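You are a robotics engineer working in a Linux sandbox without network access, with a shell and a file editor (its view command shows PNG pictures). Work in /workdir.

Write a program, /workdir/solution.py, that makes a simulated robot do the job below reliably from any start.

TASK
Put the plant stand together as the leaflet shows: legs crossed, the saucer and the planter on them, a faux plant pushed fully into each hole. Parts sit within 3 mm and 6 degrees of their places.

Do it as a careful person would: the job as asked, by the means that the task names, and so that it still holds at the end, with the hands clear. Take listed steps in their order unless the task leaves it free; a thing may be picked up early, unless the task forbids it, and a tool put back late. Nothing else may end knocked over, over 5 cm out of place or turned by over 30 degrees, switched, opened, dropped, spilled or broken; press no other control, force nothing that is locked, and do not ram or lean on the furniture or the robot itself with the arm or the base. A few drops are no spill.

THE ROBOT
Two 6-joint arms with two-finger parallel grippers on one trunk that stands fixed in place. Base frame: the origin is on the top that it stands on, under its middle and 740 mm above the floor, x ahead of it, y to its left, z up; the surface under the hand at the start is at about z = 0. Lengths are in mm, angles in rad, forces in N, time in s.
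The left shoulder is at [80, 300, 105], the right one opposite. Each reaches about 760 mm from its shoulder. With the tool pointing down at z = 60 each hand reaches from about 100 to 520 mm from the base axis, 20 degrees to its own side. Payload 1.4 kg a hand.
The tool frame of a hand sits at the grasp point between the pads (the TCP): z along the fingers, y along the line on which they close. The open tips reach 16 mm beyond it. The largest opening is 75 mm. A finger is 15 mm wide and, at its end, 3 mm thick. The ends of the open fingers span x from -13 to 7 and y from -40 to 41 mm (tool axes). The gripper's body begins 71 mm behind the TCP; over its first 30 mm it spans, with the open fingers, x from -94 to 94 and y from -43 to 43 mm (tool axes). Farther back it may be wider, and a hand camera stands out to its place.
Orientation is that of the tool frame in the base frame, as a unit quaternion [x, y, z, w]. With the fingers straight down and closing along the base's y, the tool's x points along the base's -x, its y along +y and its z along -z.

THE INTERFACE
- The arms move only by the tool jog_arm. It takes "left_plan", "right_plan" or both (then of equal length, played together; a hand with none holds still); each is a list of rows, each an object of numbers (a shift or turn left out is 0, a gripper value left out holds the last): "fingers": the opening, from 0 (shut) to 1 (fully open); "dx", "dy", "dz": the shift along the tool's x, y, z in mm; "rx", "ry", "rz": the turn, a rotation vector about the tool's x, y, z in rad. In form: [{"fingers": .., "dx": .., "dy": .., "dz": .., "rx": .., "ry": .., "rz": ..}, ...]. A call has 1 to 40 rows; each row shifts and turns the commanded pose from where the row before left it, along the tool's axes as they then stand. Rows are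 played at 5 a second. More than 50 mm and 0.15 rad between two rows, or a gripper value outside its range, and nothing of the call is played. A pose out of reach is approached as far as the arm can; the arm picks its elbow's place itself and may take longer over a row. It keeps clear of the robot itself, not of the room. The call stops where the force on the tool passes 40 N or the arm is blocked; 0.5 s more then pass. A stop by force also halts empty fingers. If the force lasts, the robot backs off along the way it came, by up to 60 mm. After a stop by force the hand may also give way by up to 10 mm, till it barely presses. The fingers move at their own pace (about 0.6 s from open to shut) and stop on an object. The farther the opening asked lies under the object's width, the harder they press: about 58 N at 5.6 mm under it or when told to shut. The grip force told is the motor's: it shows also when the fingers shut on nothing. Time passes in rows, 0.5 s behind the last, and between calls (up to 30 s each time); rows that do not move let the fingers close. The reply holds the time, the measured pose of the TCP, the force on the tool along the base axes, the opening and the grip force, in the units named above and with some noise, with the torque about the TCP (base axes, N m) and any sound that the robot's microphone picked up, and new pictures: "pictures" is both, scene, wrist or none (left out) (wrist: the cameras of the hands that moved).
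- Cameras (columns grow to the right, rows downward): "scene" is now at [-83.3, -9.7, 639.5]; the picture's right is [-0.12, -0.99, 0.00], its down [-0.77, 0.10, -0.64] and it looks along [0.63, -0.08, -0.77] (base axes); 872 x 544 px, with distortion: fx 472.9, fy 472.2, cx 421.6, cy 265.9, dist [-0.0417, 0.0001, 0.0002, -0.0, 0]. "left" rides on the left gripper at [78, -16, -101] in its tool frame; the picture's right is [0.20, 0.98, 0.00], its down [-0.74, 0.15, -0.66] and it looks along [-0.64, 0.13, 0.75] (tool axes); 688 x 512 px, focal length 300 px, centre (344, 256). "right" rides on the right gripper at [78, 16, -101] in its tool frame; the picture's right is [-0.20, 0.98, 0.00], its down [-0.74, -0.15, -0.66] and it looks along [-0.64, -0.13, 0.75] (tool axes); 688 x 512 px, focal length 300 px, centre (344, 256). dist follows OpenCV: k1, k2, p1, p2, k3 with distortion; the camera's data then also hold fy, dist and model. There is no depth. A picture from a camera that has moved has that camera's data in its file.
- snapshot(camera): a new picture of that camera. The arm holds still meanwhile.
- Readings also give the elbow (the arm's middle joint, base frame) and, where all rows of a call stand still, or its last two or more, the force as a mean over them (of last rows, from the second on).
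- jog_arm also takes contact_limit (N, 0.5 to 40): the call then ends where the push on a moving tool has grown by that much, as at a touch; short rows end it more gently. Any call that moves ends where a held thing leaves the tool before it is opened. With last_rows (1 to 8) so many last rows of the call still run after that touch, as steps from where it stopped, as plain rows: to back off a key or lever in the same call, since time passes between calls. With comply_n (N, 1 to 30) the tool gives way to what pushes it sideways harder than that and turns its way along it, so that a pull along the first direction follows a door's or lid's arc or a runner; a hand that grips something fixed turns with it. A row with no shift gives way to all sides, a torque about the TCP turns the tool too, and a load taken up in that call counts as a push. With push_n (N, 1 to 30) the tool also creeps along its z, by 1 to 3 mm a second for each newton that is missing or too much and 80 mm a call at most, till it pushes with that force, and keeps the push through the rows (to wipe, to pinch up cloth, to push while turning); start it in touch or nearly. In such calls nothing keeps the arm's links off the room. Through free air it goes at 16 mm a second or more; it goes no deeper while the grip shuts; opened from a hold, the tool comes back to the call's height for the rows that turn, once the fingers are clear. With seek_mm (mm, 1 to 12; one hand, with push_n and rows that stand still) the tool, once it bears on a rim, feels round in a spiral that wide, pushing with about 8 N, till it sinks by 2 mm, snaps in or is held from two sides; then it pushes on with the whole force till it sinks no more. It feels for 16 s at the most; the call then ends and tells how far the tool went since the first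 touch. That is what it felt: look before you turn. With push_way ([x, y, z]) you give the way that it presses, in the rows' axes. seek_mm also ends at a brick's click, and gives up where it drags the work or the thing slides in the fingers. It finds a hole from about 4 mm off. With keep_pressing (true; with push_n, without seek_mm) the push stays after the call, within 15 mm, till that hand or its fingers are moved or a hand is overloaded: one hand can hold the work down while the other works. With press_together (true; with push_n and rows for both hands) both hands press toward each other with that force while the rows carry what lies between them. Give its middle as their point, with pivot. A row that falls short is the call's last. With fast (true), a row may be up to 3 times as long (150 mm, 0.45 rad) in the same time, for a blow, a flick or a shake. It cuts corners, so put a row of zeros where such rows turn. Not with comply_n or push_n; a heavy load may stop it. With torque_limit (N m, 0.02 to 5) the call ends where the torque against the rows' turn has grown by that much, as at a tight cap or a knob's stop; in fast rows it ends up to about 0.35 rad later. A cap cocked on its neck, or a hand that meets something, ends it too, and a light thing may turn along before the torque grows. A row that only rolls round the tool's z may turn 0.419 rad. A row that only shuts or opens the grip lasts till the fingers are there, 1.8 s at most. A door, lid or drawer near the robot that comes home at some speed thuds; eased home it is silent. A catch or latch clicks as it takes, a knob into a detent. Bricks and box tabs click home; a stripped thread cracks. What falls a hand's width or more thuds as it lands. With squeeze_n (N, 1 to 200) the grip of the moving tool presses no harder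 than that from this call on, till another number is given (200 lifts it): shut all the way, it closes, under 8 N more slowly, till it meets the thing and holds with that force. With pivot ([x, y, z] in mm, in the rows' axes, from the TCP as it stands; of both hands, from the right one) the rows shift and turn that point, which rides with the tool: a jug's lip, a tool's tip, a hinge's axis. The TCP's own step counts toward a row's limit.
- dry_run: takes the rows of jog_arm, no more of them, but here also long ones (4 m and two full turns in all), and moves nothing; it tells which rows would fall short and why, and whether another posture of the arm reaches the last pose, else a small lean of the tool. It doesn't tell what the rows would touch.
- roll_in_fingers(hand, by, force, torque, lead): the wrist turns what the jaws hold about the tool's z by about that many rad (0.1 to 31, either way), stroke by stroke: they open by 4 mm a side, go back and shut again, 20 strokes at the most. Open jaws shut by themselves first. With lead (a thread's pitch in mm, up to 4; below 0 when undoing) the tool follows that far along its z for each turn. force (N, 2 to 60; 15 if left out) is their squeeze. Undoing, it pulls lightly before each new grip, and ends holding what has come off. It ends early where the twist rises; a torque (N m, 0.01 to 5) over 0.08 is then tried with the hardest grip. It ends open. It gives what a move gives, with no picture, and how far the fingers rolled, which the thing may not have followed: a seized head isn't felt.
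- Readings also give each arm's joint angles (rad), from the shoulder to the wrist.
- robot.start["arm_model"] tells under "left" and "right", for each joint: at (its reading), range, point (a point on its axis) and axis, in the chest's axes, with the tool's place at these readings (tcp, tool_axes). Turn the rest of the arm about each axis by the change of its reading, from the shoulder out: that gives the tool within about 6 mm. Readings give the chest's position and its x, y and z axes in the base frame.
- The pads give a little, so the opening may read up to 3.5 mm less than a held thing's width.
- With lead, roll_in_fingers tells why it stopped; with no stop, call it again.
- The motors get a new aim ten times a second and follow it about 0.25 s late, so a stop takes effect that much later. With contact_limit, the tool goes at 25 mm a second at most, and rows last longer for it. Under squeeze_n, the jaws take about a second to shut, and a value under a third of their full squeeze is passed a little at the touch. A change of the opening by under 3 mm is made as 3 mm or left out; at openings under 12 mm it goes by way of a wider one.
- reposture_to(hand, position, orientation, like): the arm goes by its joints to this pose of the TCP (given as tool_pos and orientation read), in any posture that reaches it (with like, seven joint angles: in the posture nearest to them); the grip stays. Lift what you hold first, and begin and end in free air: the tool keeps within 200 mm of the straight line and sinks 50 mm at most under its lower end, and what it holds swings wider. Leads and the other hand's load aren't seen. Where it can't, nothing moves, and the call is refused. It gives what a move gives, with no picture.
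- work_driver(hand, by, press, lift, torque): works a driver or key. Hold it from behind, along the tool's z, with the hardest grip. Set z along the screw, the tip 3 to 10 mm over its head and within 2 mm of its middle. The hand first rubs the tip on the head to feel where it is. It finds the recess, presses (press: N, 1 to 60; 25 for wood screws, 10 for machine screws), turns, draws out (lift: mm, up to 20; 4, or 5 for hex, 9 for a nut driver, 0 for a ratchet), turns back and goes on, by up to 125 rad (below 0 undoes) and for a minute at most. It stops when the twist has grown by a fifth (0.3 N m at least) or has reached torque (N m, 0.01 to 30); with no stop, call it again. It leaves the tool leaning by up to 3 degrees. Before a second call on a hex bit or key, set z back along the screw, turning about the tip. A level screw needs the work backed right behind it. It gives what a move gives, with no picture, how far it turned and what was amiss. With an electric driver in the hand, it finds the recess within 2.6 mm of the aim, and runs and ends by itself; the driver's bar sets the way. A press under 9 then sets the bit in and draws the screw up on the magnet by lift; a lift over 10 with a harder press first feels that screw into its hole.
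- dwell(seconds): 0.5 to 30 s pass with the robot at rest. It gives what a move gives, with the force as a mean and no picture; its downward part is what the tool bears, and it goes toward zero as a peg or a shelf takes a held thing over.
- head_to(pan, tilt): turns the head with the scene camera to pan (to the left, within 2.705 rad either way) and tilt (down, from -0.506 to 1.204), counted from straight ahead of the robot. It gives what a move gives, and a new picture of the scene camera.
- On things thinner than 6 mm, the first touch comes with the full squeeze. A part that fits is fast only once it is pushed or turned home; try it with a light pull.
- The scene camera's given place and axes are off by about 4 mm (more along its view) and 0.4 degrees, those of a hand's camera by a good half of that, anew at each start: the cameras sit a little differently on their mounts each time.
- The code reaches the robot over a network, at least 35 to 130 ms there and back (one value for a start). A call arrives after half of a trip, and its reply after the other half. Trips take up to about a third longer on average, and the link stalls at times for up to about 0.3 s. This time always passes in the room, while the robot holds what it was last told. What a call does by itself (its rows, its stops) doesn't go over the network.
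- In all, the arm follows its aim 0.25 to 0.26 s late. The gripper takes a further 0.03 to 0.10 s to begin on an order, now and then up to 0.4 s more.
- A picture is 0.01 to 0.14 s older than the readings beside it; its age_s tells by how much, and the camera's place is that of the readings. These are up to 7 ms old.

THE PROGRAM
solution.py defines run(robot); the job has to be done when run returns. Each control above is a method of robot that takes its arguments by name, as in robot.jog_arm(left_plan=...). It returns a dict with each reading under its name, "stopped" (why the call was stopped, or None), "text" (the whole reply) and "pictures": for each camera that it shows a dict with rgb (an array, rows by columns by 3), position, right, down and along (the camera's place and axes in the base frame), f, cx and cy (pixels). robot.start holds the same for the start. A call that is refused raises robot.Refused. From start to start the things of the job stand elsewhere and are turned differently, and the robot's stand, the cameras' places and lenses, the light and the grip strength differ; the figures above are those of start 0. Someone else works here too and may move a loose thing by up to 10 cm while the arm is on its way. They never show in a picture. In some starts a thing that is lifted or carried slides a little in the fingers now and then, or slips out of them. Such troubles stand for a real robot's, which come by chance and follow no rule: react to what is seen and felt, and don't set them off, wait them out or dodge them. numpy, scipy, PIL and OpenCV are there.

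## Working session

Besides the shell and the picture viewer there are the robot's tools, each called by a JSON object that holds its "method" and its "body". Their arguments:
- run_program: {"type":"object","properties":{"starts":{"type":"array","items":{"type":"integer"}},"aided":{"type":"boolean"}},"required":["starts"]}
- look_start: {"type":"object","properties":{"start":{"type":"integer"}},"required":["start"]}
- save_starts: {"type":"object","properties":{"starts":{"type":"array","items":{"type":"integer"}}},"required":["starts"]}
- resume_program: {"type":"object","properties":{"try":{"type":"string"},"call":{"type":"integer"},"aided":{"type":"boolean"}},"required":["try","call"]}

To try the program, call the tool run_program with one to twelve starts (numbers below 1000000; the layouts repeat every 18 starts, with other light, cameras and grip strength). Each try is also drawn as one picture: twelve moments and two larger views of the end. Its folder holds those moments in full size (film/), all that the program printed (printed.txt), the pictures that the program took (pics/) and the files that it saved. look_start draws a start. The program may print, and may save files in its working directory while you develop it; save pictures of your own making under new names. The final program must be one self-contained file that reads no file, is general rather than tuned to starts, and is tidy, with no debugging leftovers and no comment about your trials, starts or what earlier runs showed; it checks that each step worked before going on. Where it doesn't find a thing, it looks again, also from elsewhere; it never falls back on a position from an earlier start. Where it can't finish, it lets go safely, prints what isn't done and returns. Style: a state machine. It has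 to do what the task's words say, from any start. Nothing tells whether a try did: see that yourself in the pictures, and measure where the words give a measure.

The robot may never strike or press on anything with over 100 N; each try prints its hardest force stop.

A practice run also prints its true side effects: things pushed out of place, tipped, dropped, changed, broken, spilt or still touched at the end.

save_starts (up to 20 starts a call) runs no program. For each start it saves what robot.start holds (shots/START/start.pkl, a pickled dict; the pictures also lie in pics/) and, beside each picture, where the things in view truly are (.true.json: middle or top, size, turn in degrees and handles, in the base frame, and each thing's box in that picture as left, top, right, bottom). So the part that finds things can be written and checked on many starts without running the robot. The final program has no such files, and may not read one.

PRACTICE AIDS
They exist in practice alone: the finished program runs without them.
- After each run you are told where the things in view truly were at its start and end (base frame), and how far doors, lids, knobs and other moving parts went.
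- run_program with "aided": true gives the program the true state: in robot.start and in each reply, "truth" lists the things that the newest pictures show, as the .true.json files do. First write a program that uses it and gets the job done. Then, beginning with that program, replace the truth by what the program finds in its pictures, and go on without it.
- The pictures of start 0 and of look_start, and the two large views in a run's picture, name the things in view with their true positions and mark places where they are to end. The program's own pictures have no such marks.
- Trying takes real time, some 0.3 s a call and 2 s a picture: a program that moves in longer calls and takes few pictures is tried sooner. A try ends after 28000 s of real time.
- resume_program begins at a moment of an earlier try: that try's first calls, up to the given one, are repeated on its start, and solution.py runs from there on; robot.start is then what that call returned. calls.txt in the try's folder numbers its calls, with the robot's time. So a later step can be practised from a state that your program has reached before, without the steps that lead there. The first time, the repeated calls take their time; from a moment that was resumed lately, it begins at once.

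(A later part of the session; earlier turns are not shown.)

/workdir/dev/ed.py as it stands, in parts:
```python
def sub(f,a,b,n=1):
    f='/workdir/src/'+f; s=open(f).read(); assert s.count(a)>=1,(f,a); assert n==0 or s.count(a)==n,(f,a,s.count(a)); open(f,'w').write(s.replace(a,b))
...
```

```bash
cd /workdir; ls; ls src dev; wc -l src/*; cat src/h_find.py
```

```text
__pycache__
dev
pics
runs
shots
solution.py
src
src_v1
start0
dev:
build.sh
c1.py
c2.py
cal.py
cal2.py
cam.py
cams11.pkl
col.pkl
col.py
devbase.py
e1.py
e10.py
e2.py
e3.py
e4.py
e5.py
e6.py
e7.py
e8.py
e9.py
ed.py
fake.py
fing.py
fixloc.py
grid.py
h0.py
h1.py
h2.py
h3.py
h4.py
h5.py
h6.py
h7.py
hyst.pkl
kin.py
lib.py
loc_005_start11.pkl
loc_005_start29.pkl
loc_006_start11.pkl
logrun.py
o1.txt
o2.txt
p2.py
p3.py
p4.py
p5.py
p6.py
plane.py
plot.py
s1.py
sheet.py
sim.py
t1.py
t2.py
t3.py
t4.py
t5.py
v1.py
v2.py
v3.py
v4.py
v5.py
v6.py
w1.py
w2.py
x1.py
x1r.py

src:
a_geometry.py
b_vision.py
c_calib.py
d_arm.py
e_solids.py
f_things.py
g_paths.py
h_find.py
j_eyes.py
k_plans.py
m_job.py
z_run.py
  156 src/a_geometry.py
  234 src/b_vision.py
   82 src/c_calib.py
  169 src/d_arm.py
  127 src/e_solids.py
  138 src/f_things.py
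  179 src/g_paths.py
  235 src/h_find.py
  177 src/j_eyes.py
  192 src/k_plans.py
  309 src/m_job.py
    2 src/z_run.py
 2000 total
# ---------------------------------------------------------------- finding parts

INLAYS = ('hole', 'soil')
CELL = 5.0
MATCH, FAINT = 0.48, 0.38
ROUNDS = ((20, 14, 10, 7), (8, 6, 4, 3), (4, 3, 2, 1))
SPACE = [np.arange(*limits, CELL) for limits in ((-400, 260), (-560, 500), (-5, 220))]


def ramp(x, low, high):
    return np.clip((x - low) / (high - low), 0, 1)


def likeness(colour, tints):
    """How much tints, which count from the board's own, look like a colour: 0 to 1."""
    red, blue, light = np.moveaxis(tints, -1, 0)
    lime = -red - blue
    return {'wood': lambda: ramp(red, 0.2, 0.29) * ramp(lime, 0.22, 0.12) * ramp(light, -0.1, -0.4),
            'gold': lambda: ramp(lime, 0.14, 0.28) * ramp(red, 0.02, 0.08),
            'white': lambda: ramp(red, 0.03, 0.07) * ramp(blue, -0.22, -0.16) * ramp(light, -0.9, -0.65),
            'hole': lambda: ramp(light, -0.4, -0.9),
            'soil': lambda: ramp(blue, -0.15, -0.22) * ramp(lime, 0.2, 0.14),
            'cactus': lambda: ramp(lime, 0.3, 0.45) * ramp(red, -0.1, -0.2),
            'succulent': lambda: ramp(lime, 0.1, 0.2) * ramp(red, 0.1, 0.04) * ramp(red, -0.28, -0.18) * ramp(blue, -0.44, -0.36),
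            'stem': lambda: ramp(lime, 0.18, 0.32) * ramp(red, 0.25, 0.17) * ramp(red, -0.22, -0.14)}[colour]()


def read(image, uv):
    """An image's values between its pixels."""
    return cv2.remap(image, uv.reshape(len(uv), -1, 2).astype(np.float32), None, cv2.INTER_LINEAR,
                     borderMode=cv2.BORDER_REPLICATE).reshape(uv.shape[:-1] + image.shape[2:])


def outline(kind, T, view, bodies):
    """The visible outline of a part: points, their pixels, outward normals and shape numbers."""
    found, polygons = [], []
    for k, (corners, colour, _) in enumerate(kind.shapes):
        P = apply(T, corners)
        if apply(inv(view.T), P)[:, 2].min() < 15:
            continue
        uv = view.project(P)
        order = cv2.convexHull(uv.astype(np.float32), returnPoints=False).ravel()
        following = np.roll(order, -1)
        sides = uv[following] - uv[order]
        normals, lengths = unit(sides)[:, ::-1] * [1, -1], np.cumsum(norm(sides))
        along = np.arange(1, lengths[-1], np.clip(lengths[-1] / 40, 2, 6 + lengths[-1] / 400))
        i = np.searchsorted(lengths, along)
        share = ((lengths[i] - along) / norm(sides)[i])[:, None]
        found.append(np.c_[share * P[order[i]] + (1 - share) * P[following[i]], normals[i], 0 * along + k])
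        if colour not in INLAYS:
            polygons.append((k, normals, (normals * uv[order]).sum(1)))
    found = np.concatenate(found + [np.zeros((0, 6))])
    P, normals, shapes = found[:, :3], found[:, 3:5], found[:, 5].astype(int)
    uv, inlaid = view.project(P), np.array([colour in INLAYS for _, colour, _ in kind.shapes])[shapes]
    keep = view.inside(uv, 5)
    for k, sides, limits in polygons:
        keep &= inlaid | (shapes == k) | ((uv + 2.5 * normals) @ sides.T > limits).any(1)
    keep[inlaid] &= ~hidden(kind.at(T), view.T[:3, 3], P[inlaid] + T[:3, 2] * 0.1)
    keep[keep] = ~hidden(bodies, view.T[:3, 3], P[keep])
    return P[keep], uv[keep], normals[keep], shapes[keep]


def colour_edges(view, colour, uv, normals, reach):
    """How far along each normal a colour ends, and how clearly."""
    steps = np.arange(-reach - 3, reach + 3.1, 0.5)
    line = uv[:, None] + steps[:, None] * normals[:, None]
    tangents = normals[:, None, ::-1] * [1, -1]
    rgb = sum(read(view.smooth, line + s * tangents) / 3 for s in (-1, 0, 1))
    like = likeness(colour, read(view.tints, line))
    slope = norm(rgb[:, 2:] - rgb[:, :-2])
    middle = slope[:, 5:-5]
    inner, outer = (like[:, :-12] + like[:, 2:-10]) / 2, (like[:, 12:] + like[:, 10:-2]) / 2
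    clear = inner * (1 - 0.8 * outer) * middle / (middle + 6) * (middle >= slope[:, 4:-6]) * (middle >= slope[:, 6:-4])
    k = np.argmax(clear * middle**0.25 * (1 - 0.6 * (steps[6:-6] / (reach + 0.5))**2), 1)
    rows = np.arange(len(k))
    a, b, c = (slope[rows, k + i] for i in (4, 5, 6))
    return steps[k + 6] + np.clip(0.25 * (a - c) / np.minimum(a - 2 * b + c, -1e-9), -0.5, 0.5), clear[rows, k]


class Guess:
    """A part's pose T, and how far it may be off as a nudge in the axes of a pivot."""

    def __init__(self, kind, T, pivot, doubt):
        self.kind, self.pivot, self.doubt = kind, pivot, doubt
        self.local, self.x = inv(pivot) @ T, np.zeros(6)
        self.match, self.visible, self.covariance = 0.0, 0, np.diag(doubt**2)

    @property
    def T(self):
        return self.pivot @ nudge(np.eye(4), self.x) @ self.local

    def blur(self, point):
        """How far off a point of the part may still be, on the level."""
        J = (self.pivot[:3, :3] @ np.c_[np.cross(np.eye(3), apply(self.local, point)).T, np.eye(3)])[:2]
        return np.sqrt(np.trace(J @ self.covariance @ J.T))


def fit_parts(views, guesses, others=(), reaches=(8, 5, 3, 2, 1, 0.7)):
    """Fit the guesses' outlines to the views, whose poses may give a little too.

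    reaches: how far to search in each round, in mm. Each guess learns the share of its visible
    outline that matches, and how well it is known. Returns the views' nudges.
    """
    doubts = np.concatenate([item.doubt for item in (*guesses, *views)])
    x = np.r_[np.concatenate([guess.x for guess in guesses]), np.zeros(6 * len(views))]
    starts = [view.T for view in views]
    for reach in reaches:
        rows, errors, scales, weights, owners = [np.zeros((0, len(x)))], [[]], [[]], [[]], [[]]
        for (i, guess), (j, view) in product(enumerate(guesses), enumerate(views, len(guesses))):
            rest = [body for other in guesses if other is not guess for body in other.kind.at(other.T)]
            P, uv, normals, shapes = outline(guess.kind, guess.T, view, [*view.robot, *others, *rest])
            for k in np.unique(shapes):
                (_, colour, roughness), own = guess.kind.shapes[k], shapes == k
                slope = np.stack([((view.project(P[own] + 0.1 * axis) - uv[own]) * normals[own]).sum(1) * 10
                                  for axis in np.eye(3)], 1)
                size = np.median(norm(slope))
                offset, clear = colour_edges(view, colour, uv[own], normals[own],
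                                             np.ceil(np.clip((reach + 1.5 * roughness) * size, 2, 40)))
                J, R = np.zeros((own.sum(), len(x))), guess.pivot[:3, :3]
                J[:, 6 * i:6 * i + 6] = np.c_[np.cross(P[own] - apply(guess.pivot, guess.x[3:]), slope) @ R, slope @ R]
                J[:, 6 * j:6 * j + 6] = -np.c_[np.cross(P[own] - view.T[:3, 3], slope), slope]
                rows.append(J)
                errors.append(offset)
                scales.append(0 * offset + np.hypot(0.5, size * np.hypot(roughness, reach / 4)))
                weights.append(ramp(clear, 0.05, 0.4))
                owners.append(0 * offset + i)
        J, error, scale, weight, owner = map(np.concatenate, (rows, errors, scales, weights, owners))
        step = np.zeros(len(x))
        for _ in range(6):
            W = J.T * 0.3 * weight / scale**2 / (1 + ((error - J @ step) / (2 * scale))**2)**2
            information = W @ J + np.diag(doubts**-2.0)
            step = np.linalg.solve(information, W @ error - x / doubts**2)
        x = x + step
        for item, part in zip(guesses, x.reshape(-1, 6)):
            item.x = part
        for view, start, part in zip(views, starts, x.reshape(-1, 6)[len(guesses):]):
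            view.T = nudge(start, part)
    matched = (weight > 0.3) & (abs(error - J @ step) < 2 * scale)
    covariance = np.linalg.inv(information)
    for i, guess in enumerate(guesses):
        guess.visible, guess.covariance = (owner == i).sum(), covariance[6 * i:6 * i + 6, 6 * i:6 * i + 6]
        guess.match = matched[owner == i].sum() / (guess.visible + 10)
    for view, start in zip(views, starts):
        view.T = start
    return x.reshape(-1, 6)[len(guesses):]


class Evidence:
    """For each cell of the space over the table: the share of views that show each colour there."""

    def __init__(self, views, bodies):
        self.views, self.cells = views, np.stack(np.meshgrid(*SPACE, indexing='ij'), -1).astype(np.float32)
        count = np.full(self.cells.shape[:3], 0.7, np.float32)
        self.shares = {colour: 0 * count for colour in ('wood', 'gold', 'white', 'hole', 'cactus', 'succulent', 'stem')}
        for view in views:
            ground = on_plane(view.rays(view.pixels(8)), view.T, 1.0)
            masked = hidden([*view.robot, *bodies], view.T[:3, 3], ground.reshape(-1, 3)).reshape(ground.shape[:2])
            masked = cv2.dilate((masked | (norm(ground) > 700)).astype(np.uint8), np.ones((2, 2)))
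            images = {colour: cv2.blur(likeness(colour, view.tints), (3, 3)) for colour in self.shares}
            for i, slab in enumerate(self.cells):
                uv = view.project(slab)
                seen = view.inside(uv)
                seen[seen] = masked[tuple((uv[seen] / 8).astype(int).T[::-1])] == 0
                u, v = np.rint(uv[seen]).astype(int).T
                count[i] += seen
                for colour, image in images.items():
                    self.shares[colour][i][seen] += image[v, u]
        for share in self.shares.values():
            share /= count

    def claim(self, bodies):
        """Take the room of some bodies out of the search."""
        free = distance(bodies, self.cells, 6.0) > 3
        for share in self.shares.values():
            share *= free

    def candidates(self, kind, turns, grounded, count):
        """The likeliest poses of a part in one of some turns, resting on the ground or at any height."""
        found, (_, ny, nz) = [], self.cells.shape[:3]
        near = uniform_filter(self.shares[kind.samples[0][0]], int(kind.size / CELL * 0.7) | 1).ravel()
        likely = np.argsort(-near)[:100000]
        for T in turns @ shift(*-kind.middle):
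            level = round((TABLE / 2 - apply(T, kind.skin)[:, 2].min() - SPACE[2][0]) / CELL)
            spots, score = likely[likely % nz == level][:2500] if grounded else likely[:3000], 1
            for colour, points, weight in kind.samples:
                if colour != 'hole' or grounded and tilt(T) < 0.1:
                    cells = spots[:, None] + np.rint(apply(T, points) / CELL).astype(int) @ [ny * nz, nz, 1]
                    score = score * (self.shares[colour].take(cells, mode='clip').mean(1) + 0.1)**weight
            middles = self.cells.reshape(-1, 3)[spots]
            for _ in range(3 * (len(spots) > 0)):
                k = np.argmax(score)
                found.append((score[k], shift(*middles[k]) @ T))
                score = score * (norm(middles - middles[k]) > 22)
        best, probe = [], np.r_[[0 * Z, 2 * kind.middle], kind.skin[:1] * (len(kind.turns) == 2)]
        for _, T in sorted(found, key=lambda item: -item[0]):
            if len(best) < count and all(norm(apply(T - other, probe)).max() > 5 + kind.size / 4 for other in best):
                best.append(T)
        return best


def search(kind, evidence, grounded, others):
    """The best fitting guess for a part that is not inside of others, or None."""
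    around = lambda step, folds=1: np.arange(0, 360 / folds, step) * DEG
    if grounded:
        groups = [np.concatenate([turn(2, around(8, 1 if angle % 180 else len(kind.turns))) @ turn(0, angle * DEG)
                                  for angle in tilts]) for tilts in (kind.tilts[:1], kind.tilts[1:]) if tilts]
        counts = (2, 10 if kind is PLANTER else 4)
    else:
        tilted = np.concatenate([turn(2, around(22 / max(np.sin(angle), 0.01))) @ turn(0, angle) for angle in around(20)[:10]])
        groups, counts = [(tilted[:, None] @ turn(2, around(20 if len(kind.turns) == 2 else 360, 2))).reshape(-1, 4, 4)], [14]
    guesses = []
    for T in [T for turns, count in zip(groups, counts) for T in evidence.candidates(kind, turns, grounded, count)]:
        for reaches in ROUNDS[kind.size < 60:]:
            T = kind.grounded(T) if grounded else T
            T = turn_to_holes(T, evidence.views, others) if kind is PLANTER else T
            guess = Guess(kind, T, shift(*apply(T, kind.middle)), spread(14, [8, 8, 1.5 if grounded else 8]))
            fit_parts(evidence.views, [guess], others, reaches)
            T = guess.T
        if guess.match > MATCH and np.mean(distance(others, apply(T, kind.skin)) < 2) < 0.45:
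            guesses.append(guess)
            if guess.match > 0.8:
                break
    return max(guesses, key=lambda guess: guess.match, default=None)


def turn_to_holes(T, views, bodies):
    """The planter's pose, turned about its axis if the views show its holes elsewhere."""
    poses = T @ turn(2, np.arange(0, 120, 3) * DEG)
    P, dark = apply(poses, HOLES + 0.1 * Z).reshape(-1, 3), 0
    for view in views:
        uv = view.project(P)
        seen = view.inside(uv) & ~hidden([*view.robot, *bodies, *PLANTER.at(T)], view.T[:3, 3], P)
        dark = dark + (seen * (likeness('hole', read(view.tints, uv)) - 0.3)).reshape(-1, 3).sum(1)
    dark = dark + np.roll(dark, 2) + np.roll(dark, -2)
    return poses[dark.argmax()] if dark[0] < 0 and dark.max() > 3 else T
```

```bash
cd /workdir/dev; cat v6.py; cat build.sh; cat ed.py; cat lib.py
```

```text
from lib import *
import resource
def finder(D,known=()):
    L=Looker.__new__(Looker); L.fixtures=fixtures(D['base']); L.blues=D['blues']
    class A: pass
    L.arms=[]
    for h in SIDE: a=A(); a.held=None; a.model=Calibration(h,D['base']); L.arms.append(a)
    L.things=[Thing(k) for k in (NOTCHED,CROSSING,SAUCER,PLANTER,SUCCULENT,SUCCULENT,CACTUS)]
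    for t,k in zip(L.things,known): t.T=k[1]
    return L
def report(L,truth,mat,only=None):
    out=[]
    for t in only or L.things:
        if t.T is None: out.append(t.kind.name[:4]+' LOST'); continue
        c=apply(t.T,[0,0,dict(KINDS.values())[t.kind]]); U=[u for u in truth if u['name'] in KINDS and KINDS[u['name']][0] is t.kind]
        if not U: out.append(f'{t.kind.name[:4]} ?{c.round()}t{tilt(t.T)/DEG:.0f}'); continue
        u=min(U,key=lambda u:norm(u['centre']-mat-c)); e=norm(u['centre']-mat-c); dt=tilt(t.T)/DEG-u['tilt']; dy=wrap(heading(t.T)-(u['yaw']+90*(t.kind is PLANTER))*DEG,2*np.pi/len(t.kind.turns))/DEG*(len(t.kind.turns)<4)*(u['tilt']<5)
        out.append(f'{t.kind.name[:4]} {e:.1f}'+(f' t{tilt(t.T)/DEG:.0f}/{u["tilt"]}' if abs(dt)>5 else '')+(f' y{dy:.0f}' if abs(dy)>3 else ''))
    return ' | '.join(out)
if __name__=='__main__':
  for a in sys.argv[1:]:
    t0=time.time(); run,n,*k=a.split(':'); run=f'{run}_start{n}'
    if run.startswith('020'):
        D=pickle.load(open(f'../runs/{run}/survey.pkl','rb')); D['V']=[unpack(d) for d in D['views']]; prepare(D['V']); D['blues']={}
        tr=D['truth']; tr=tr['things'] if isinstance(tr,dict) else tr; mat=np.r_[[t for t in tr if 'board' in t['name']][0]['centre'][:2],6]; L=finder(D)
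    else:
        k=int(k[0]) if k else 0; D=load(run,f'search{k:03d}'); P=pickle.load(open(f'../runs/{run}/look{max(k-1,0):03d}.pkl','rb'))
        tr,mat=P['truth'],P['mat']; L=finder(D,P['things'] if k else ())
    lost=L.lost(); L.locate(D['V']); print(a,report(L,tr,mat,lost),f'{time.time()-t0:.0f}s',resource.getrusage(0).ru_maxrss//1000,'MB',flush=True)
#!/bin/bash
cd /workdir/src; for f in [a-x]_*.py; do python3 -c "import sys; print(open('$f').read().rstrip()+'\n\n')"; done > /workdir/solution.py; cat ${1:-z_run.py} >> /workdir/solution.py
def sub(f,a,b,n=1):
    f='/workdir/src/'+f; s=open(f).read(); assert s.count(a)>=1,(f,a); assert n==0 or s.count(a)==n,(f,a,s.count(a)); open(f,'w').write(s.replace(a,b))
def between(f,a,b,new):
    f='/workdir/src/'+f; s=open(f).read(); i=s.index(a); j=s.index(b,i) if b else len(s); open(f,'w').write(s[:i]+new+s[j:])
import glob,pickle,sys,time,json,os
for f in sorted(glob.glob('/workdir/src/[a-x]_*.py')): exec(compile(open(f).read(),f,'exec'))
np.set_printoptions(precision=2,suppress=True,linewidth=170)
def save(a,n='a'): cv2.imwrite(f'/workdir/pics/{n}.png',np.ascontiguousarray(a[...,::-1]) if a.ndim==3 else a)
def truth(n):
    D={}
    for f in sorted(glob.glob(f'/workdir/shots/{n}/pics/*.true.json')):
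        for t in json.load(open(f))['things']: D[(t['name'],tuple(t['centre']))]=t
    return list(D.values())
SOLIDS=[s for _,s in LIMBS]+[s for s,_ in hand_bodies('left',10)]
def unpack(d):
    v=View.__new__(View); v.__dict__.update(d); v.size=np.array(v.rgb.shape[1::-1]); v.robot=[(SOLIDS[i],T) for i,T in d['robot']]; return v
def crop(v,P,r,size=300,im=None):
    u,w=v.project(np.array([P],float))[0]; k=r*v.f[0]/apply(inv(v.T),P)[2]; s=size/2/k*(1 if v.camera=='scene' else -1)
    M=np.array([[s,0,size/2-s*u],[0,s,size/2-s*w]]); return cv2.warpAffine(v.rgb if im is None else im,M,(size,size),flags=cv2.INTER_CUBIC),M
def grid(ims,cols):
    ims=list(ims)+[0*ims[0]]*(-len(ims)%cols); return np.vstack([np.hstack(ims[i:i+cols]) for i in range(0,len(ims),cols)])
KINDS={'notched leg frame':(NOTCHED,62.5),'crossing leg frame':(CROSSING,62.5),'gilt saucer':(SAUCER,8),'white planter':(PLANTER,41),'faux cactus':(CACTUS,49),'faux succulent':(SUCCULENT,28.5)}
def from_truth(t,mat):
    kind,h=KINDS[t['name']]; c=np.array(t['centre'])-[mat[0],mat[1],6]
    T=shift(*c)@turn(2,(t['yaw']+(90 if kind is PLANTER else 0))*DEG)@turn(0,t['tilt']*DEG)@shift(z=-h)
    if not t['tilt'] and T[2,3]<3: T[2,3]=0 if T[2,3]>-3 else -6
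    t=Thing(kind); t.T=T; return t
def survey(n,run='020'):
    D=pickle.load(open(f'/workdir/runs/{run}_start{n}/survey.pkl','rb')); T=D['truth']; T=T['things'] if isinstance(T,dict) else T
    mat=[t for t in T if 'board' in t['name']][0]['centre']
    return [unpack(d) for d in D['views']],[from_truth(t,mat) for t in T if t['name'] in KINDS],D['base']
STARTS=[0,2,3,4,5,6,7,8,9,10,12,13]
def prepare(V):
    ref={}
    for v in V:
        C=v.colours(0.8); m=board_pixels(v,5); v.tints=C; v.smooth=cv2.GaussianBlur(v.rgb.astype(np.float32),(0,0),.6)
        v.doubt=spread(.05,.3)
        if m.sum()>1000: ref.setdefault(v.camera,[]).append(np.median(C[m],0))
    for v in V: v.tints=(v.tints-np.r_[np.median(ref[v.camera],0)[:2],np.percentile(v.tints[::4,::4,2],75)]).astype(np.float32)
def show(v,guesses,P,r,size=300,others=()):
    im,M=crop(v,P,r,size); f=lambda p:tuple(int(round(x*16)) for x in M@[*p,1])
    for g in guesses:
        rest=[b for o in guesses if o is not g for b in o.kind.at(o.T)]
        Q,uv,n,sh=outline(g.kind,g.T,v,[*v.robot,*rest,*others])
        for k in np.unique(sh):
            o,c=colour_edges(v,g.kind.shapes[k][1],uv[sh==k],n[sh==k],3)
            for p,nn,oo,cc in zip(uv[sh==k],n[sh==k],o,c): cv2.circle(im,f(p),14,(255,0,0) if cc<.15 else (255,255,0) if abs(oo)>1 else (0,0,255),-1,cv2.LINE_AA,4)
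    return im
def err(kind,A,B):
    d=apply(B,kind.middle)-apply(A,kind.middle); return np.r_[d,wrap(heading(B)-heading(A),2*np.pi/len(kind.turns))/DEG*(len(kind.turns)<4),np.arccos(np.clip(A[:3,2]@B[:3,2],-1,1))/DEG]
def load(run,name):
    D=pickle.load(open(f'/workdir/runs/{run}/{name}.pkl','rb')); V=[unpack(d) for d in D['views']]
    L=Looker.__new__(Looker); L.blues=D['blues']; L.develop(V); D['V']=V; return D
K={k.name:k for k in (NOTCHED,CROSSING,SAUCER,PLANTER,CACTUS,SUCCULENT)}
```

```bash
cd /workdir/dev; export OMP_NUM_THREADS=1 OPENBLAS_NUM_THREADS=1; python3 - <<'E'
from ed import *
sub('h_find.py','ROUNDS[kind.size < 60:]','ROUNDS[int(kind.size < 60):]')
E
(python v6.py 023:{0,1,2,3,4,5,7,9,11,17} 023:3:20 023:3:21 021:11:20 > o1.txt 2>&1 &  python v6.py 021:11:21 021:11:23 021:6:18 021:11:22 020:{0,2,3,4,5,6,7,8,9,10,12,13} > o2.txt 2>&1; wait); cat o1.txt o2.txt
```

```text
023:0 notc 0.4 | cros 0.7 | sauc 0.5 | plan LOST | succ 1.2 | succ 1.5 | cact 0.5 31s 295 MB
023:1 notc 0.5 | cros 0.7 | sauc 0.7 | plan 0.8 | succ 1.0 | succ 0.6 | cact 0.7 10s 342 MB
023:2 notc 0.8 | cros 0.9 | sauc 0.3 | plan 0.6 | succ 0.9 | succ 0.6 | cact 1.0 20s 342 MB
023:3 notc 0.6 | cros 0.8 | sauc 0.5 | plan 0.4 | succ 1.6 | succ 1.8 | cact 1.1 19s 351 MB
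023:4 notc 0.8 | cros 1.0 | sauc 1.2 | plan LOST | succ 2.1 t9/0 | succ 1.1 | cact 1.1 34s 357 MB
023:5 notc 0.8 | cros 0.6 | sauc 0.4 | plan LOST | succ 1.0 | succ 0.7 | cact 0.9 34s 372 MB
023:7 notc 0.7 | cros 0.6 | sauc 0.4 | plan LOST | succ 1.3 | succ 0.3 | cact 0.7 30s 372 MB
023:9 notc 0.6 | cros 0.6 | sauc 0.4 | plan 0.5 | succ 0.7 | succ 1.9 | cact 0.7 26s 372 MB
023:11 notc 0.5 | cros 0.6 | sauc 0.4 | plan LOST | succ 0.4 | succ 1.3 | cact 0.5 27s 372 MB
023:17 notc 0.6 | cros 0.8 | sauc 0.6 | plan 0.5 | succ 0.5 | succ 0.8 | cact 1.0 35s 387 MB
023:3:20 plan LOST 16s 387 MB
023:3:21 plan LOST 32s 387 MB
021:11:20 plan LOST 12s 387 MB
021:11:21 plan 1.8 14s 301 MB
021:11:23 plan 1.3 10s 316 MB
021:6:18 sauc 2.8 2s 316 MB
021:11:22 plan 1.8 16s 341 MB
020:0 notc 0.4 | cros 0.6 | sauc 0.5 | plan LOST | succ 1.0 | succ 1.3 | cact 0.6 31s 395 MB
020:2 notc 0.8 | cros 0.8 | sauc 0.6 | plan 0.4 | succ 1.0 | succ 1.0 | cact 0.8 22s 395 MB
020:3 notc 0.7 | cros 0.7 | sauc 0.2 | plan 0.5 | succ 0.7 | succ 0.7 | cact 0.9 20s 395 MB
020:4 notc 0.8 | cros 0.7 | sauc 0.6 | plan 0.3 | succ 0.7 | succ 0.9 | cact 0.9 20s 395 MB
020:5 notc 0.6 | cros 0.7 | sauc 0.3 | plan LOST | succ 1.2 | succ 1.0 | cact 0.7 34s 395 MB
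020:6 notc 0.6 | cros 0.7 | sauc 0.2 | plan LOST | succ 0.6 | succ 0.4 | cact 0.9 31s 395 MB
020:7 notc 0.7 | cros 0.7 | sauc 0.6 | plan 0.4 | succ 0.7 | succ 0.9 | cact 0.9 17s 395 MB
020:8 notc 0.7 | cros 0.8 | sauc 0.4 | plan 0.3 | succ 0.9 | succ 1.0 | cact 0.7 18s 395 MB
020:9 notc 0.6 | cros 0.7 | sauc 0.2 | plan 0.5 | succ 0.8 | succ 1.4 | cact 0.8 10s 395 MB
020:10 notc 0.6 | cros 0.6 | sauc 0.3 | plan 0.1 | succ 0.6 | succ 0.4 | cact 0.7 20s 395 MB
020:12 notc 0.6 | cros 0.7 | sauc 0.4 | plan LOST | succ 1.1 | succ 0.6 | cact 0.7 32s 405 MB
020:13 notc 0.6 | cros 0.7 | sauc 0.2 | plan 0.3 | succ 0.4 | succ 0.5 | cact 0.6 11s 405 MB
```

```bash
cd /workdir/src; cat f_things.py j_eyes.py
```

```text
# ---------------------------------------------------------------- things

def pinches(point, closing, leans, depth=0.0):
    """Tool poses that close on a point along the y axis of closing, leaning about that axis."""
    return shift(*point) @ closing @ turn(1, -np.asarray(leans) * DEG) @ DOWN @ shift(z=-depth)


def core(corners):
    """Points spread over a convex piece, a little under its surface."""
    middle, size = (corners.max(0) + corners.min(0)) / 2, np.ptp(corners, axis=0)
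    return middle + (Hull(corners).skin(np.median(size) / 5 + 8) - middle) * np.maximum(1 - 7 / size, 0)


class Kind:
    """What is known of one kind of part, in its own frame, whose z axis is upright when in place.

    solids: the room it takes. shapes: (corners, colour, roughness) of each convex piece as seen.
    holds: (tool poses, width, opening, cost) for each way to hold it.
    folds: how many turns about z leave it the same. tilts: how it may lie, in degrees about x.
    entry: how far above its place it has to be lined up. rise: where it is clear of the stand.
    joint: the point that meets the part below. pushes: the forces to seat it with, in turn.
    play: how closely it has to be lined up. close: how near its place it should end, on the level
    and in height in mm, and in degrees.
    """

    def __init__(self, name, solids, shapes, holds, folds, tilts, entry, rise, joint=0, pushes=(),
                 squeeze=200, play=0.8, close=(1.6, 2, 3.5)):
        self.name, self.solids, self.shapes, self.tilts = name, solids, shapes, tilts
        self.entry, self.rise, self.joint = entry, rise, joint * Z
        self.pushes, self.squeeze, self.play, self.close = pushes, squeeze, play, np.array(close)
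        self.turns = turn(2, np.arange(folds) * 2 * np.pi / folds)
        self.grasps = np.concatenate([poses for poses, *_ in holds])
        self.widths, self.openings, self.costs = (
            np.concatenate([np.broadcast_to(hold[i], len(hold[0])) for hold in holds]) for i in (1, 2, 3))
        self.releases = np.maximum(self.widths + 12, 22)
        self.by_stem = self.widths == STEM_WIDTH
        self.skin = np.concatenate([solid.skin(7) for solid in solids])
        self.middle, self.size = Z * self.skin[:, 2].max() / 2, np.median(np.ptp(self.skin, axis=0))
        self.samples = []
        for colour in dict.fromkeys(colour for _, colour, _ in shapes if colour != 'soil'):
            pieces = [corners for corners, own, _ in shapes if own == colour]
            points = np.concatenate([[P.mean(0)] if colour == 'hole' else core(P) for P in pieces])
            self.samples.append((colour, points, 0.6 if self.samples else 1.0))

    def at(self, T):
        return [(solid, T) for solid in self.solids]

    def way_out(self, T):
        """The direction from which a hand comes to the part at T."""
        return T[:3, 2] if self is PLANTER else Z

    def grounded(self, T):
        """T raised or lowered till the part rests on the board or the table."""
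        P = apply(T, self.skin)
        return shift(z=(np.where((abs(P[:, :2]) < BOARD).all(1), 0, TABLE) - P[:, 2]).max()) @ T

    def nearest(self, T, other):
        """Of the poses that look like T, the one that is turned most like another."""
        like = T @ self.turns
        return like[np.argmax((like[:, :3, :3] * other[:3, :3]).sum((1, 2)))]


def leg_frame(name, neck, pushes):
    posts = [box((s * 61.5, s * 77.5), (-8, 8), (0, 125)) for s in (1, -1)]
    bars = [box((s * 8.3, s * 61.5), (-8, 8), (40.3, 65.2)) for s in (1, -1)] + [box((-8.3, 8.3), (-8, 8), neck)]
    bevelled = [np.array([corner - np.sign(corner - post.corners.mean(0)) * (1.5 - 1.35 * axis)
                          for corner in post.corners for axis in np.eye(3)]) for post in posts]
    shapes = [(corners, 'wood', 0.2) for corners in bevelled + [bar.corners for bar in bars]]
    holds = [(pinches((69.5, 0, 108), turn(2, k * np.pi / 2), AROUND, depth), 16, 40, 0.3 * (k % 2) + cost)
             for k in range(4) for depth, cost in ((3, 0), (13, 2))]
    return Kind(name, posts + bars, shapes, holds, 2, (0, 90, -90, 180), 25, 90, 46, pushes)


def rim_holds(radius, floor, width, angles):
    """Pinches on a rim, with the fingers' tips just above the floor inside it."""
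    return [(turn(2, a * DEG) @ pinches((radius, 0, floor + 2 + 6.5 * np.sin(abs(lean) * DEG)),
                                        turn(2, side * np.pi / 2), [lean], 15.4), width, 22, abs(lean) / 100)
            for a in angles for side in (1, -1) for lean in range(-20, 51, 10)]


def plant(name, bulk, head, roughness, tilts, holds):
    stalk = [Ring(0, 3, 0, 22), Ring(0, 5.9, 22, 32)]
    shapes = [(circles(head, 36), name, roughness), (circles([(2.4, 0), (3, 1), (3, 22)], 24), 'stem', 0.15),
              (stalk[1].corners, 'stem', 0.3)]
    leans = np.arange(-40, 41, 10)
    by_stem = (pinches((0, 0, 24), shift(), 180 + leans, 12), STEM_WIDTH, 34, abs(leans) / 60)
    return Kind(name, stalk + [Hull(circles(bulk, 16))], shapes, holds + [by_stem], 36, tilts, 22, 45,
                pushes=(12, 20, 28), squeeze=20, play=1.3, close=(4.5, 2, 8))


AROUND = np.arange(-170, 181, 10)
STEM_WIDTH = 9
HOLES = circles([(27.5, 68.7)], 3)
CACTUS_BODY = [(9, 32), (13, 36), (14.9, 42), (14.9, 80), (14.2, 85), (12, 91), (7, 95.7)]

NOTCHED = leg_frame('notched leg frame', (40.3, 52.5), ())
CROSSING = leg_frame('crossing leg frame', (53, 65.2), (3, 6))
SAUCER = Kind('saucer', [Ring(0, 60, 0, 3.5), Ring(56.7, 60, 0, 16)],
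              [(circles([(58, 0), (60, 3), (60, 15.2), (59, 16)], 72), 'gold', 0.2)],
              rim_holds(58.3, 3.5, 4, [0]), 72, (0,), 60, 75)
PLANTER = Kind('planter', [Ring(0, 54, 0, 68.7), Ring(50.5, 55, 40, 82)],
               [(circles([(52.6, 0), (54.9, 66), (54.9, 81), (54.3, 82)], 72), 'white', 0.3)]
               + [(hole + circles([(6.6, 0)], 24), 'hole', 0.1) for hole in HOLES]
               + [(circles([(50.5, 82)], 72), 'soil', 0.3)],
               rim_holds(52.7, 68.7, 4, range(0, 120, 10)), 3, (0, 90), 56, 72)
CACTUS = plant('cactus', CACTUS_BODY, CACTUS_BODY, 0.5, (90,),
               [(pinches((0, 0, z), shift(), AROUND[abs(AROUND) < 140], 8), 29, 48, abs(AROUND[abs(AROUND) < 140]) / 60)
                for z in (60, 78)])
SUCCULENT = plant('succulent', [(6, 31), (21, 36), (17, 46), (10, 54), (4, 57)],
                  [(6, 33), (18.5, 38), (16.8, 46), (9, 54), (4, 56)], 1.8, (0, 70, 100, 125, 150, 170),
                  [(pinches((0, 0, 40), shift(), AROUND[abs(AROUND) < 80], 6), 42, 62, abs(AROUND[abs(AROUND) < 80]) / 60)])


class Thing:
    """A part and its pose T: in the world, in the tool frame of the arm that holds it, or None if lost.

    tries: the arm and the tool pose of each time that a hand went for it.
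    """

    def __init__(self, kind, hole=None):
        self.kind, self.hole = kind, hole
        self.T = self.last_rest = None
        self.done, self.match, self.hold = False, 0.0, 0
        self.tries = []


GROUND = [(box((-900, 900), (-1200, 1200), (-300, TABLE)), shift()), (box((-150, 150), (-300, 300), (-100, 0)), shift())]


def fixtures(base):
    """The blocks on the board, the leaflet, the wall and the head's pole."""
    leaflet = Hull([(x, y, z) for y in (-30, 520) for x, z in ((164, TABLE), (352, 270), (380, 270), (380, TABLE))])
    board = [box((-101, -75), (-301, -99), (-50, 25)), leaflet]
    board += [box((x - 12, x + 12), (-217, -183), (-50, 11)) for x in (-9.5, 129.5)]
    robot = [box((-500, 1200), (-900, -555), (-100, 900)), Ring(0, 34, -50, 700), Ring(0, 55, -50, 30)]
    return [(solid, shift()) for solid in board] + [(solid, base @ shift(10)) for solid in robot]


# ---------------------------------------------------------------- looking

# Spots on and beside the board that each hand looks at to see everything.
SIGHTS = {'left': [(70, 230), (-90, 210), (0, 100), (0, 0), (90, 20), (-80, 40), (20, -110), (40, 170)],
          'right': [(60, -200), (-130, -290), (-150, -170), (-80, -60), (0, 0), (100, -60), (-20, -240), (-110, -220)]}


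def place_board(picture):
    """The robot's base in the board's frame, from a picture of the scene camera."""
    view = View('scene', picture)
    given = view.T
    view.T = inv(find_board(view)) @ given
    found = locate_on_grid(view, spread([0.4, 0.4, 1.5], [10, 10, 4]))
    if found:
        view.T = found[0]
        view.T[:2, 3] += cell_shift([view])
    return view.T @ inv(given)


class Looker(Mover):
    """Takes pictures, tells from where, and keeps track of the things in them."""

    def __init__(self, robot, base, reply):
        super().__init__(robot, base, reply)
        self.blues = {camera: [] for camera in (*SIDE, 'scene')}

    def shoot(self, arms, scene):
        """Views from some hands, and from the head, posed as the robot's model has it."""
        pictures = {}
        if arms:
            self.take(self.robot.jog_arm(**{f'{arm.hand}_plan': [{}] for arm in arms}, pictures='wrist'))
            pictures.update(self.reply['pictures'])
        if scene:
            pictures.update(self.robot.snapshot(camera='scene')['pictures'])
        views = [View(name, pictures[name]) for name in [arm.hand for arm in arms] + ['scene'] * scene]
        for view, arm in zip(views, [*arms, None]):
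            view.T = arm.T @ arm.model.mount if arm else self.base @ view.T
            view.robot = [body for other in self.arms for body in arm_bodies(other)
                          if other is not arm or body[0] is not CAMERA_CASE]
        return views

    def develop(self, views):
        """Give views their tints, which count from the board's colour as each camera sees it."""
        for view in views:
            view.tints, view.smooth = view.colours(0.8), cv2.GaussianBlur(view.rgb, (0, 0), 0.6)
            board, blues = board_pixels(view, 5), self.blues[view.camera]
            if board.sum() > 1000 and len(blues) < 8:
                blues.append(np.median(view.tints[board], 0)[:2])
        for view in views:
            view.tints -= np.r_[np.median(self.blues[view.camera], 0), np.percentile(view.tints[::4, ::4, 2], 75)]
        return views

    def look(self, arms, scene=True):
        """Views posed by the board's grid. Each one also refines its arm's calibration."""
        views = self.shoot(arms, scene)
        for view, arm in zip(views, [*arms, None]):
            found = locate_on_grid(view, spread(1, 4) if arm else spread(0.6, 5))
            if found and arm:
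                arm.model.samples.append((arm.read, arm.sent, *found))
                arm.model.fit()
                view.T = arm.T @ arm.model.mount
            elif found:
                view.T = found[0]
            view.doubt = spread(0.1, 0.7) if found else spread(0.4, 3)
        return self.develop(views)

    def tour(self, arm, spots, span=(250, 400)):
        """Bring the hand's camera to look at spots, each from another side, and yield at each."""
        before = []
        unlike = lambda T: sum(1.5 * np.exp(-((T[:, :3, :3] - R)**2).sum((1, 2))) for R in before)
        for spot in spots:
            if self.viewpoint(arm, np.r_[spot, 15.0] + circles([(30, 0)], 5), span, (35, 80), unlike):
                before.append((arm.T @ arm.model.mount)[:3, :3])
                yield

    def calibrate(self, arm):
        """Look at the board from many postures and learn the arm from that. Returns the views."""
        model = arm.model
        shots = [(*self.shoot([arm], False), arm.read, arm.sent) for _ in self.tour(arm, SIGHTS[arm.hand])]
        model.mount = fit_mount(arm.hand, [view for view, *_ in shots])
        located, model.samples = [], []
        for view, read, sent in shots:
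            view.T = model.camera(read, sent)
            found = locate_on_grid(view, spread(5, 20))
            if found:
                view.T = found[0]
                model.samples.append((read, sent, *found))
                located.append(view)
        if len(located) < 4:
            raise Trouble(f'the {arm.hand} hand does not see the board')
        model.fit(level=False)
        offsets = np.array([(T - model.camera(read, sent))[:2, 3] for read, sent, T, _ in model.samples])
        common = np.angle(np.exp(2j * np.pi / GRID * offsets).sum(0)) * GRID / (2 * np.pi)
        for view, offset in zip(located, offsets):
            view.T[:2, 3] -= GRID * np.round((offset - common) / GRID)
        cells = cell_shift(located)
        for view in located:
            view.T[:2, 3] += cells
        model.adopt(model.x + np.r_[0, 0, 0, common + cells, np.zeros(49)])
        model.fit()
        for view, read, sent in shots:
            view.doubt = spread(0.05, 0.3)
            if view not in located:
                view.T, view.doubt = model.camera(read, sent), spread(0.4, 3)
            view.robot = [body for body in arm_bodies(arm, model.posture(read, sent)) if body[0] is not CAMERA_CASE]
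            view.robot += arm_bodies(self.other(arm))
        return self.develop([view for view, *_ in shots])

    def expect(self, thing, camera):
        """The guess that a thing is about where it was, for views that are led by a camera."""
        T, arm = self.where(thing), self.holder(thing)
        if arm:
            return Guess(thing.kind, T, arm.T, spread([4, 6, 4], [3, 1, 3] if arm.hand == camera else 4))
        doubt = (spread([0.5, 0.5, 1.5], [1.5, 1.5, 0.7]) if thing.done else spread(1.2, 2) if norm(T[:2, 3]) < 45
                 else spread([0.4, 0.4, 2], [2, 2, 0.7]) if tilt(T) < 5 * DEG else spread([2, 2, 4], [3, 3, 1.5]))
        return Guess(thing.kind, T, shift(*apply(T, thing.kind.middle)), doubt)

    def widen(self, guess, thing, views):
        """Try again for a thing that has slid or turned further than was expected."""
        others, best, held = self.fixtures + self.parts([thing]), guess, self.holder(thing)
        doubt = 2 * guess.doubt if held else np.maximum(3 * guess.doubt, spread([0, 0, 15], [12, 12, 0]))
        for angle in (0, -15, 15, -30, 30, -50, 50, -70, 70) if held else (0,):
            T = guess.pivot @ turn(1, angle * DEG) @ guess.local
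            for reaches in ROUNDS:
                again = Guess(thing.kind, T, guess.pivot, doubt)
                fit_parts(views, [again], others, reaches)
                T = again.T
            best = max(best, again, key=lambda each: each.match)
            if best.match > MATCH + 0.15:
                break
        return best

    def update(self, views, needed=()):
        """Put the things' poses right by some views. A loose or needed thing that isn't there is lost."""
        known = [thing for thing in self.things if thing.T is not None]
        guesses = [self.expect(thing, views[0].camera) for thing in known]
        fit_parts(views, guesses, self.fixtures)
        for thing, guess in zip(known, guesses):
            arm, plain = self.holder(thing), guess.visible > 40 and (len(views) > 3 or not thing.done)
            if guess.match < MATCH and (thing in needed or plain and guess.match < 0.2):
                guess = self.widen(guess, thing, views)
            thing.match, T = guess.match, guess.T
            if guess.match > FAINT:
                if thing.kind is PLANTER and not thing.done:
                    T = turn_to_holes(T, views, self.parts([thing]))
                thing.T = inv(arm.T) @ T if arm else T
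            elif not arm and (thing in needed or plain and guess.match < 0.2):
                thing.T, thing.last_rest, thing.done = None, thing.T, False

    def observe(self, arms, *needed):
        """Look with some hands and the head, and measure the things from the first hand."""
        views = self.look(arms)
        views[0].doubt = spread(0.001, 0.001)
        self.update(views, needed)
        for thing in self.things:
            if thing.T is None or thing in needed and thing.match < FAINT:
                raise Trouble(f'the {thing.kind.name} is not where it was')

    def locate(self, views):
        """Search some views for the things that are lost: first as they would lie on the ground, then anyhow."""
        lost, evidence = self.lost(), Evidence(views, self.fixtures + self.parts())
        evidence.claim(self.parts() + [(PLINTH, arm.model.root) for arm in self.arms])
        for grounded in (True, False):
            for thing in self.lost():
                guess = search(thing.kind, evidence, grounded, self.fixtures + self.parts())
                if guess:
                    thing.T = guess.T
                    evidence.claim(thing.kind.at(thing.T))
        a, b = self.things[:2]
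        if a in lost and b in lost and a.T is not None and b.T is not None:
            a.T, b.T = max(permutations([a.T, b.T]), key=lambda poses: self.frames_match(views, poses))

    def frames_match(self, views, poses):
        """How well the two leg frames, which differ only by their notches, fit at two poses."""
        guesses = [Guess(kind, T, T, spread(1, 1)) for kind, T in zip((NOTCHED, CROSSING), poses)]
        fit_parts(views, guesses, self.fixtures + self.parts(self.things[:2]), (2, 1, 0.7))
        return sum(guess.match for guess in guesses)
```

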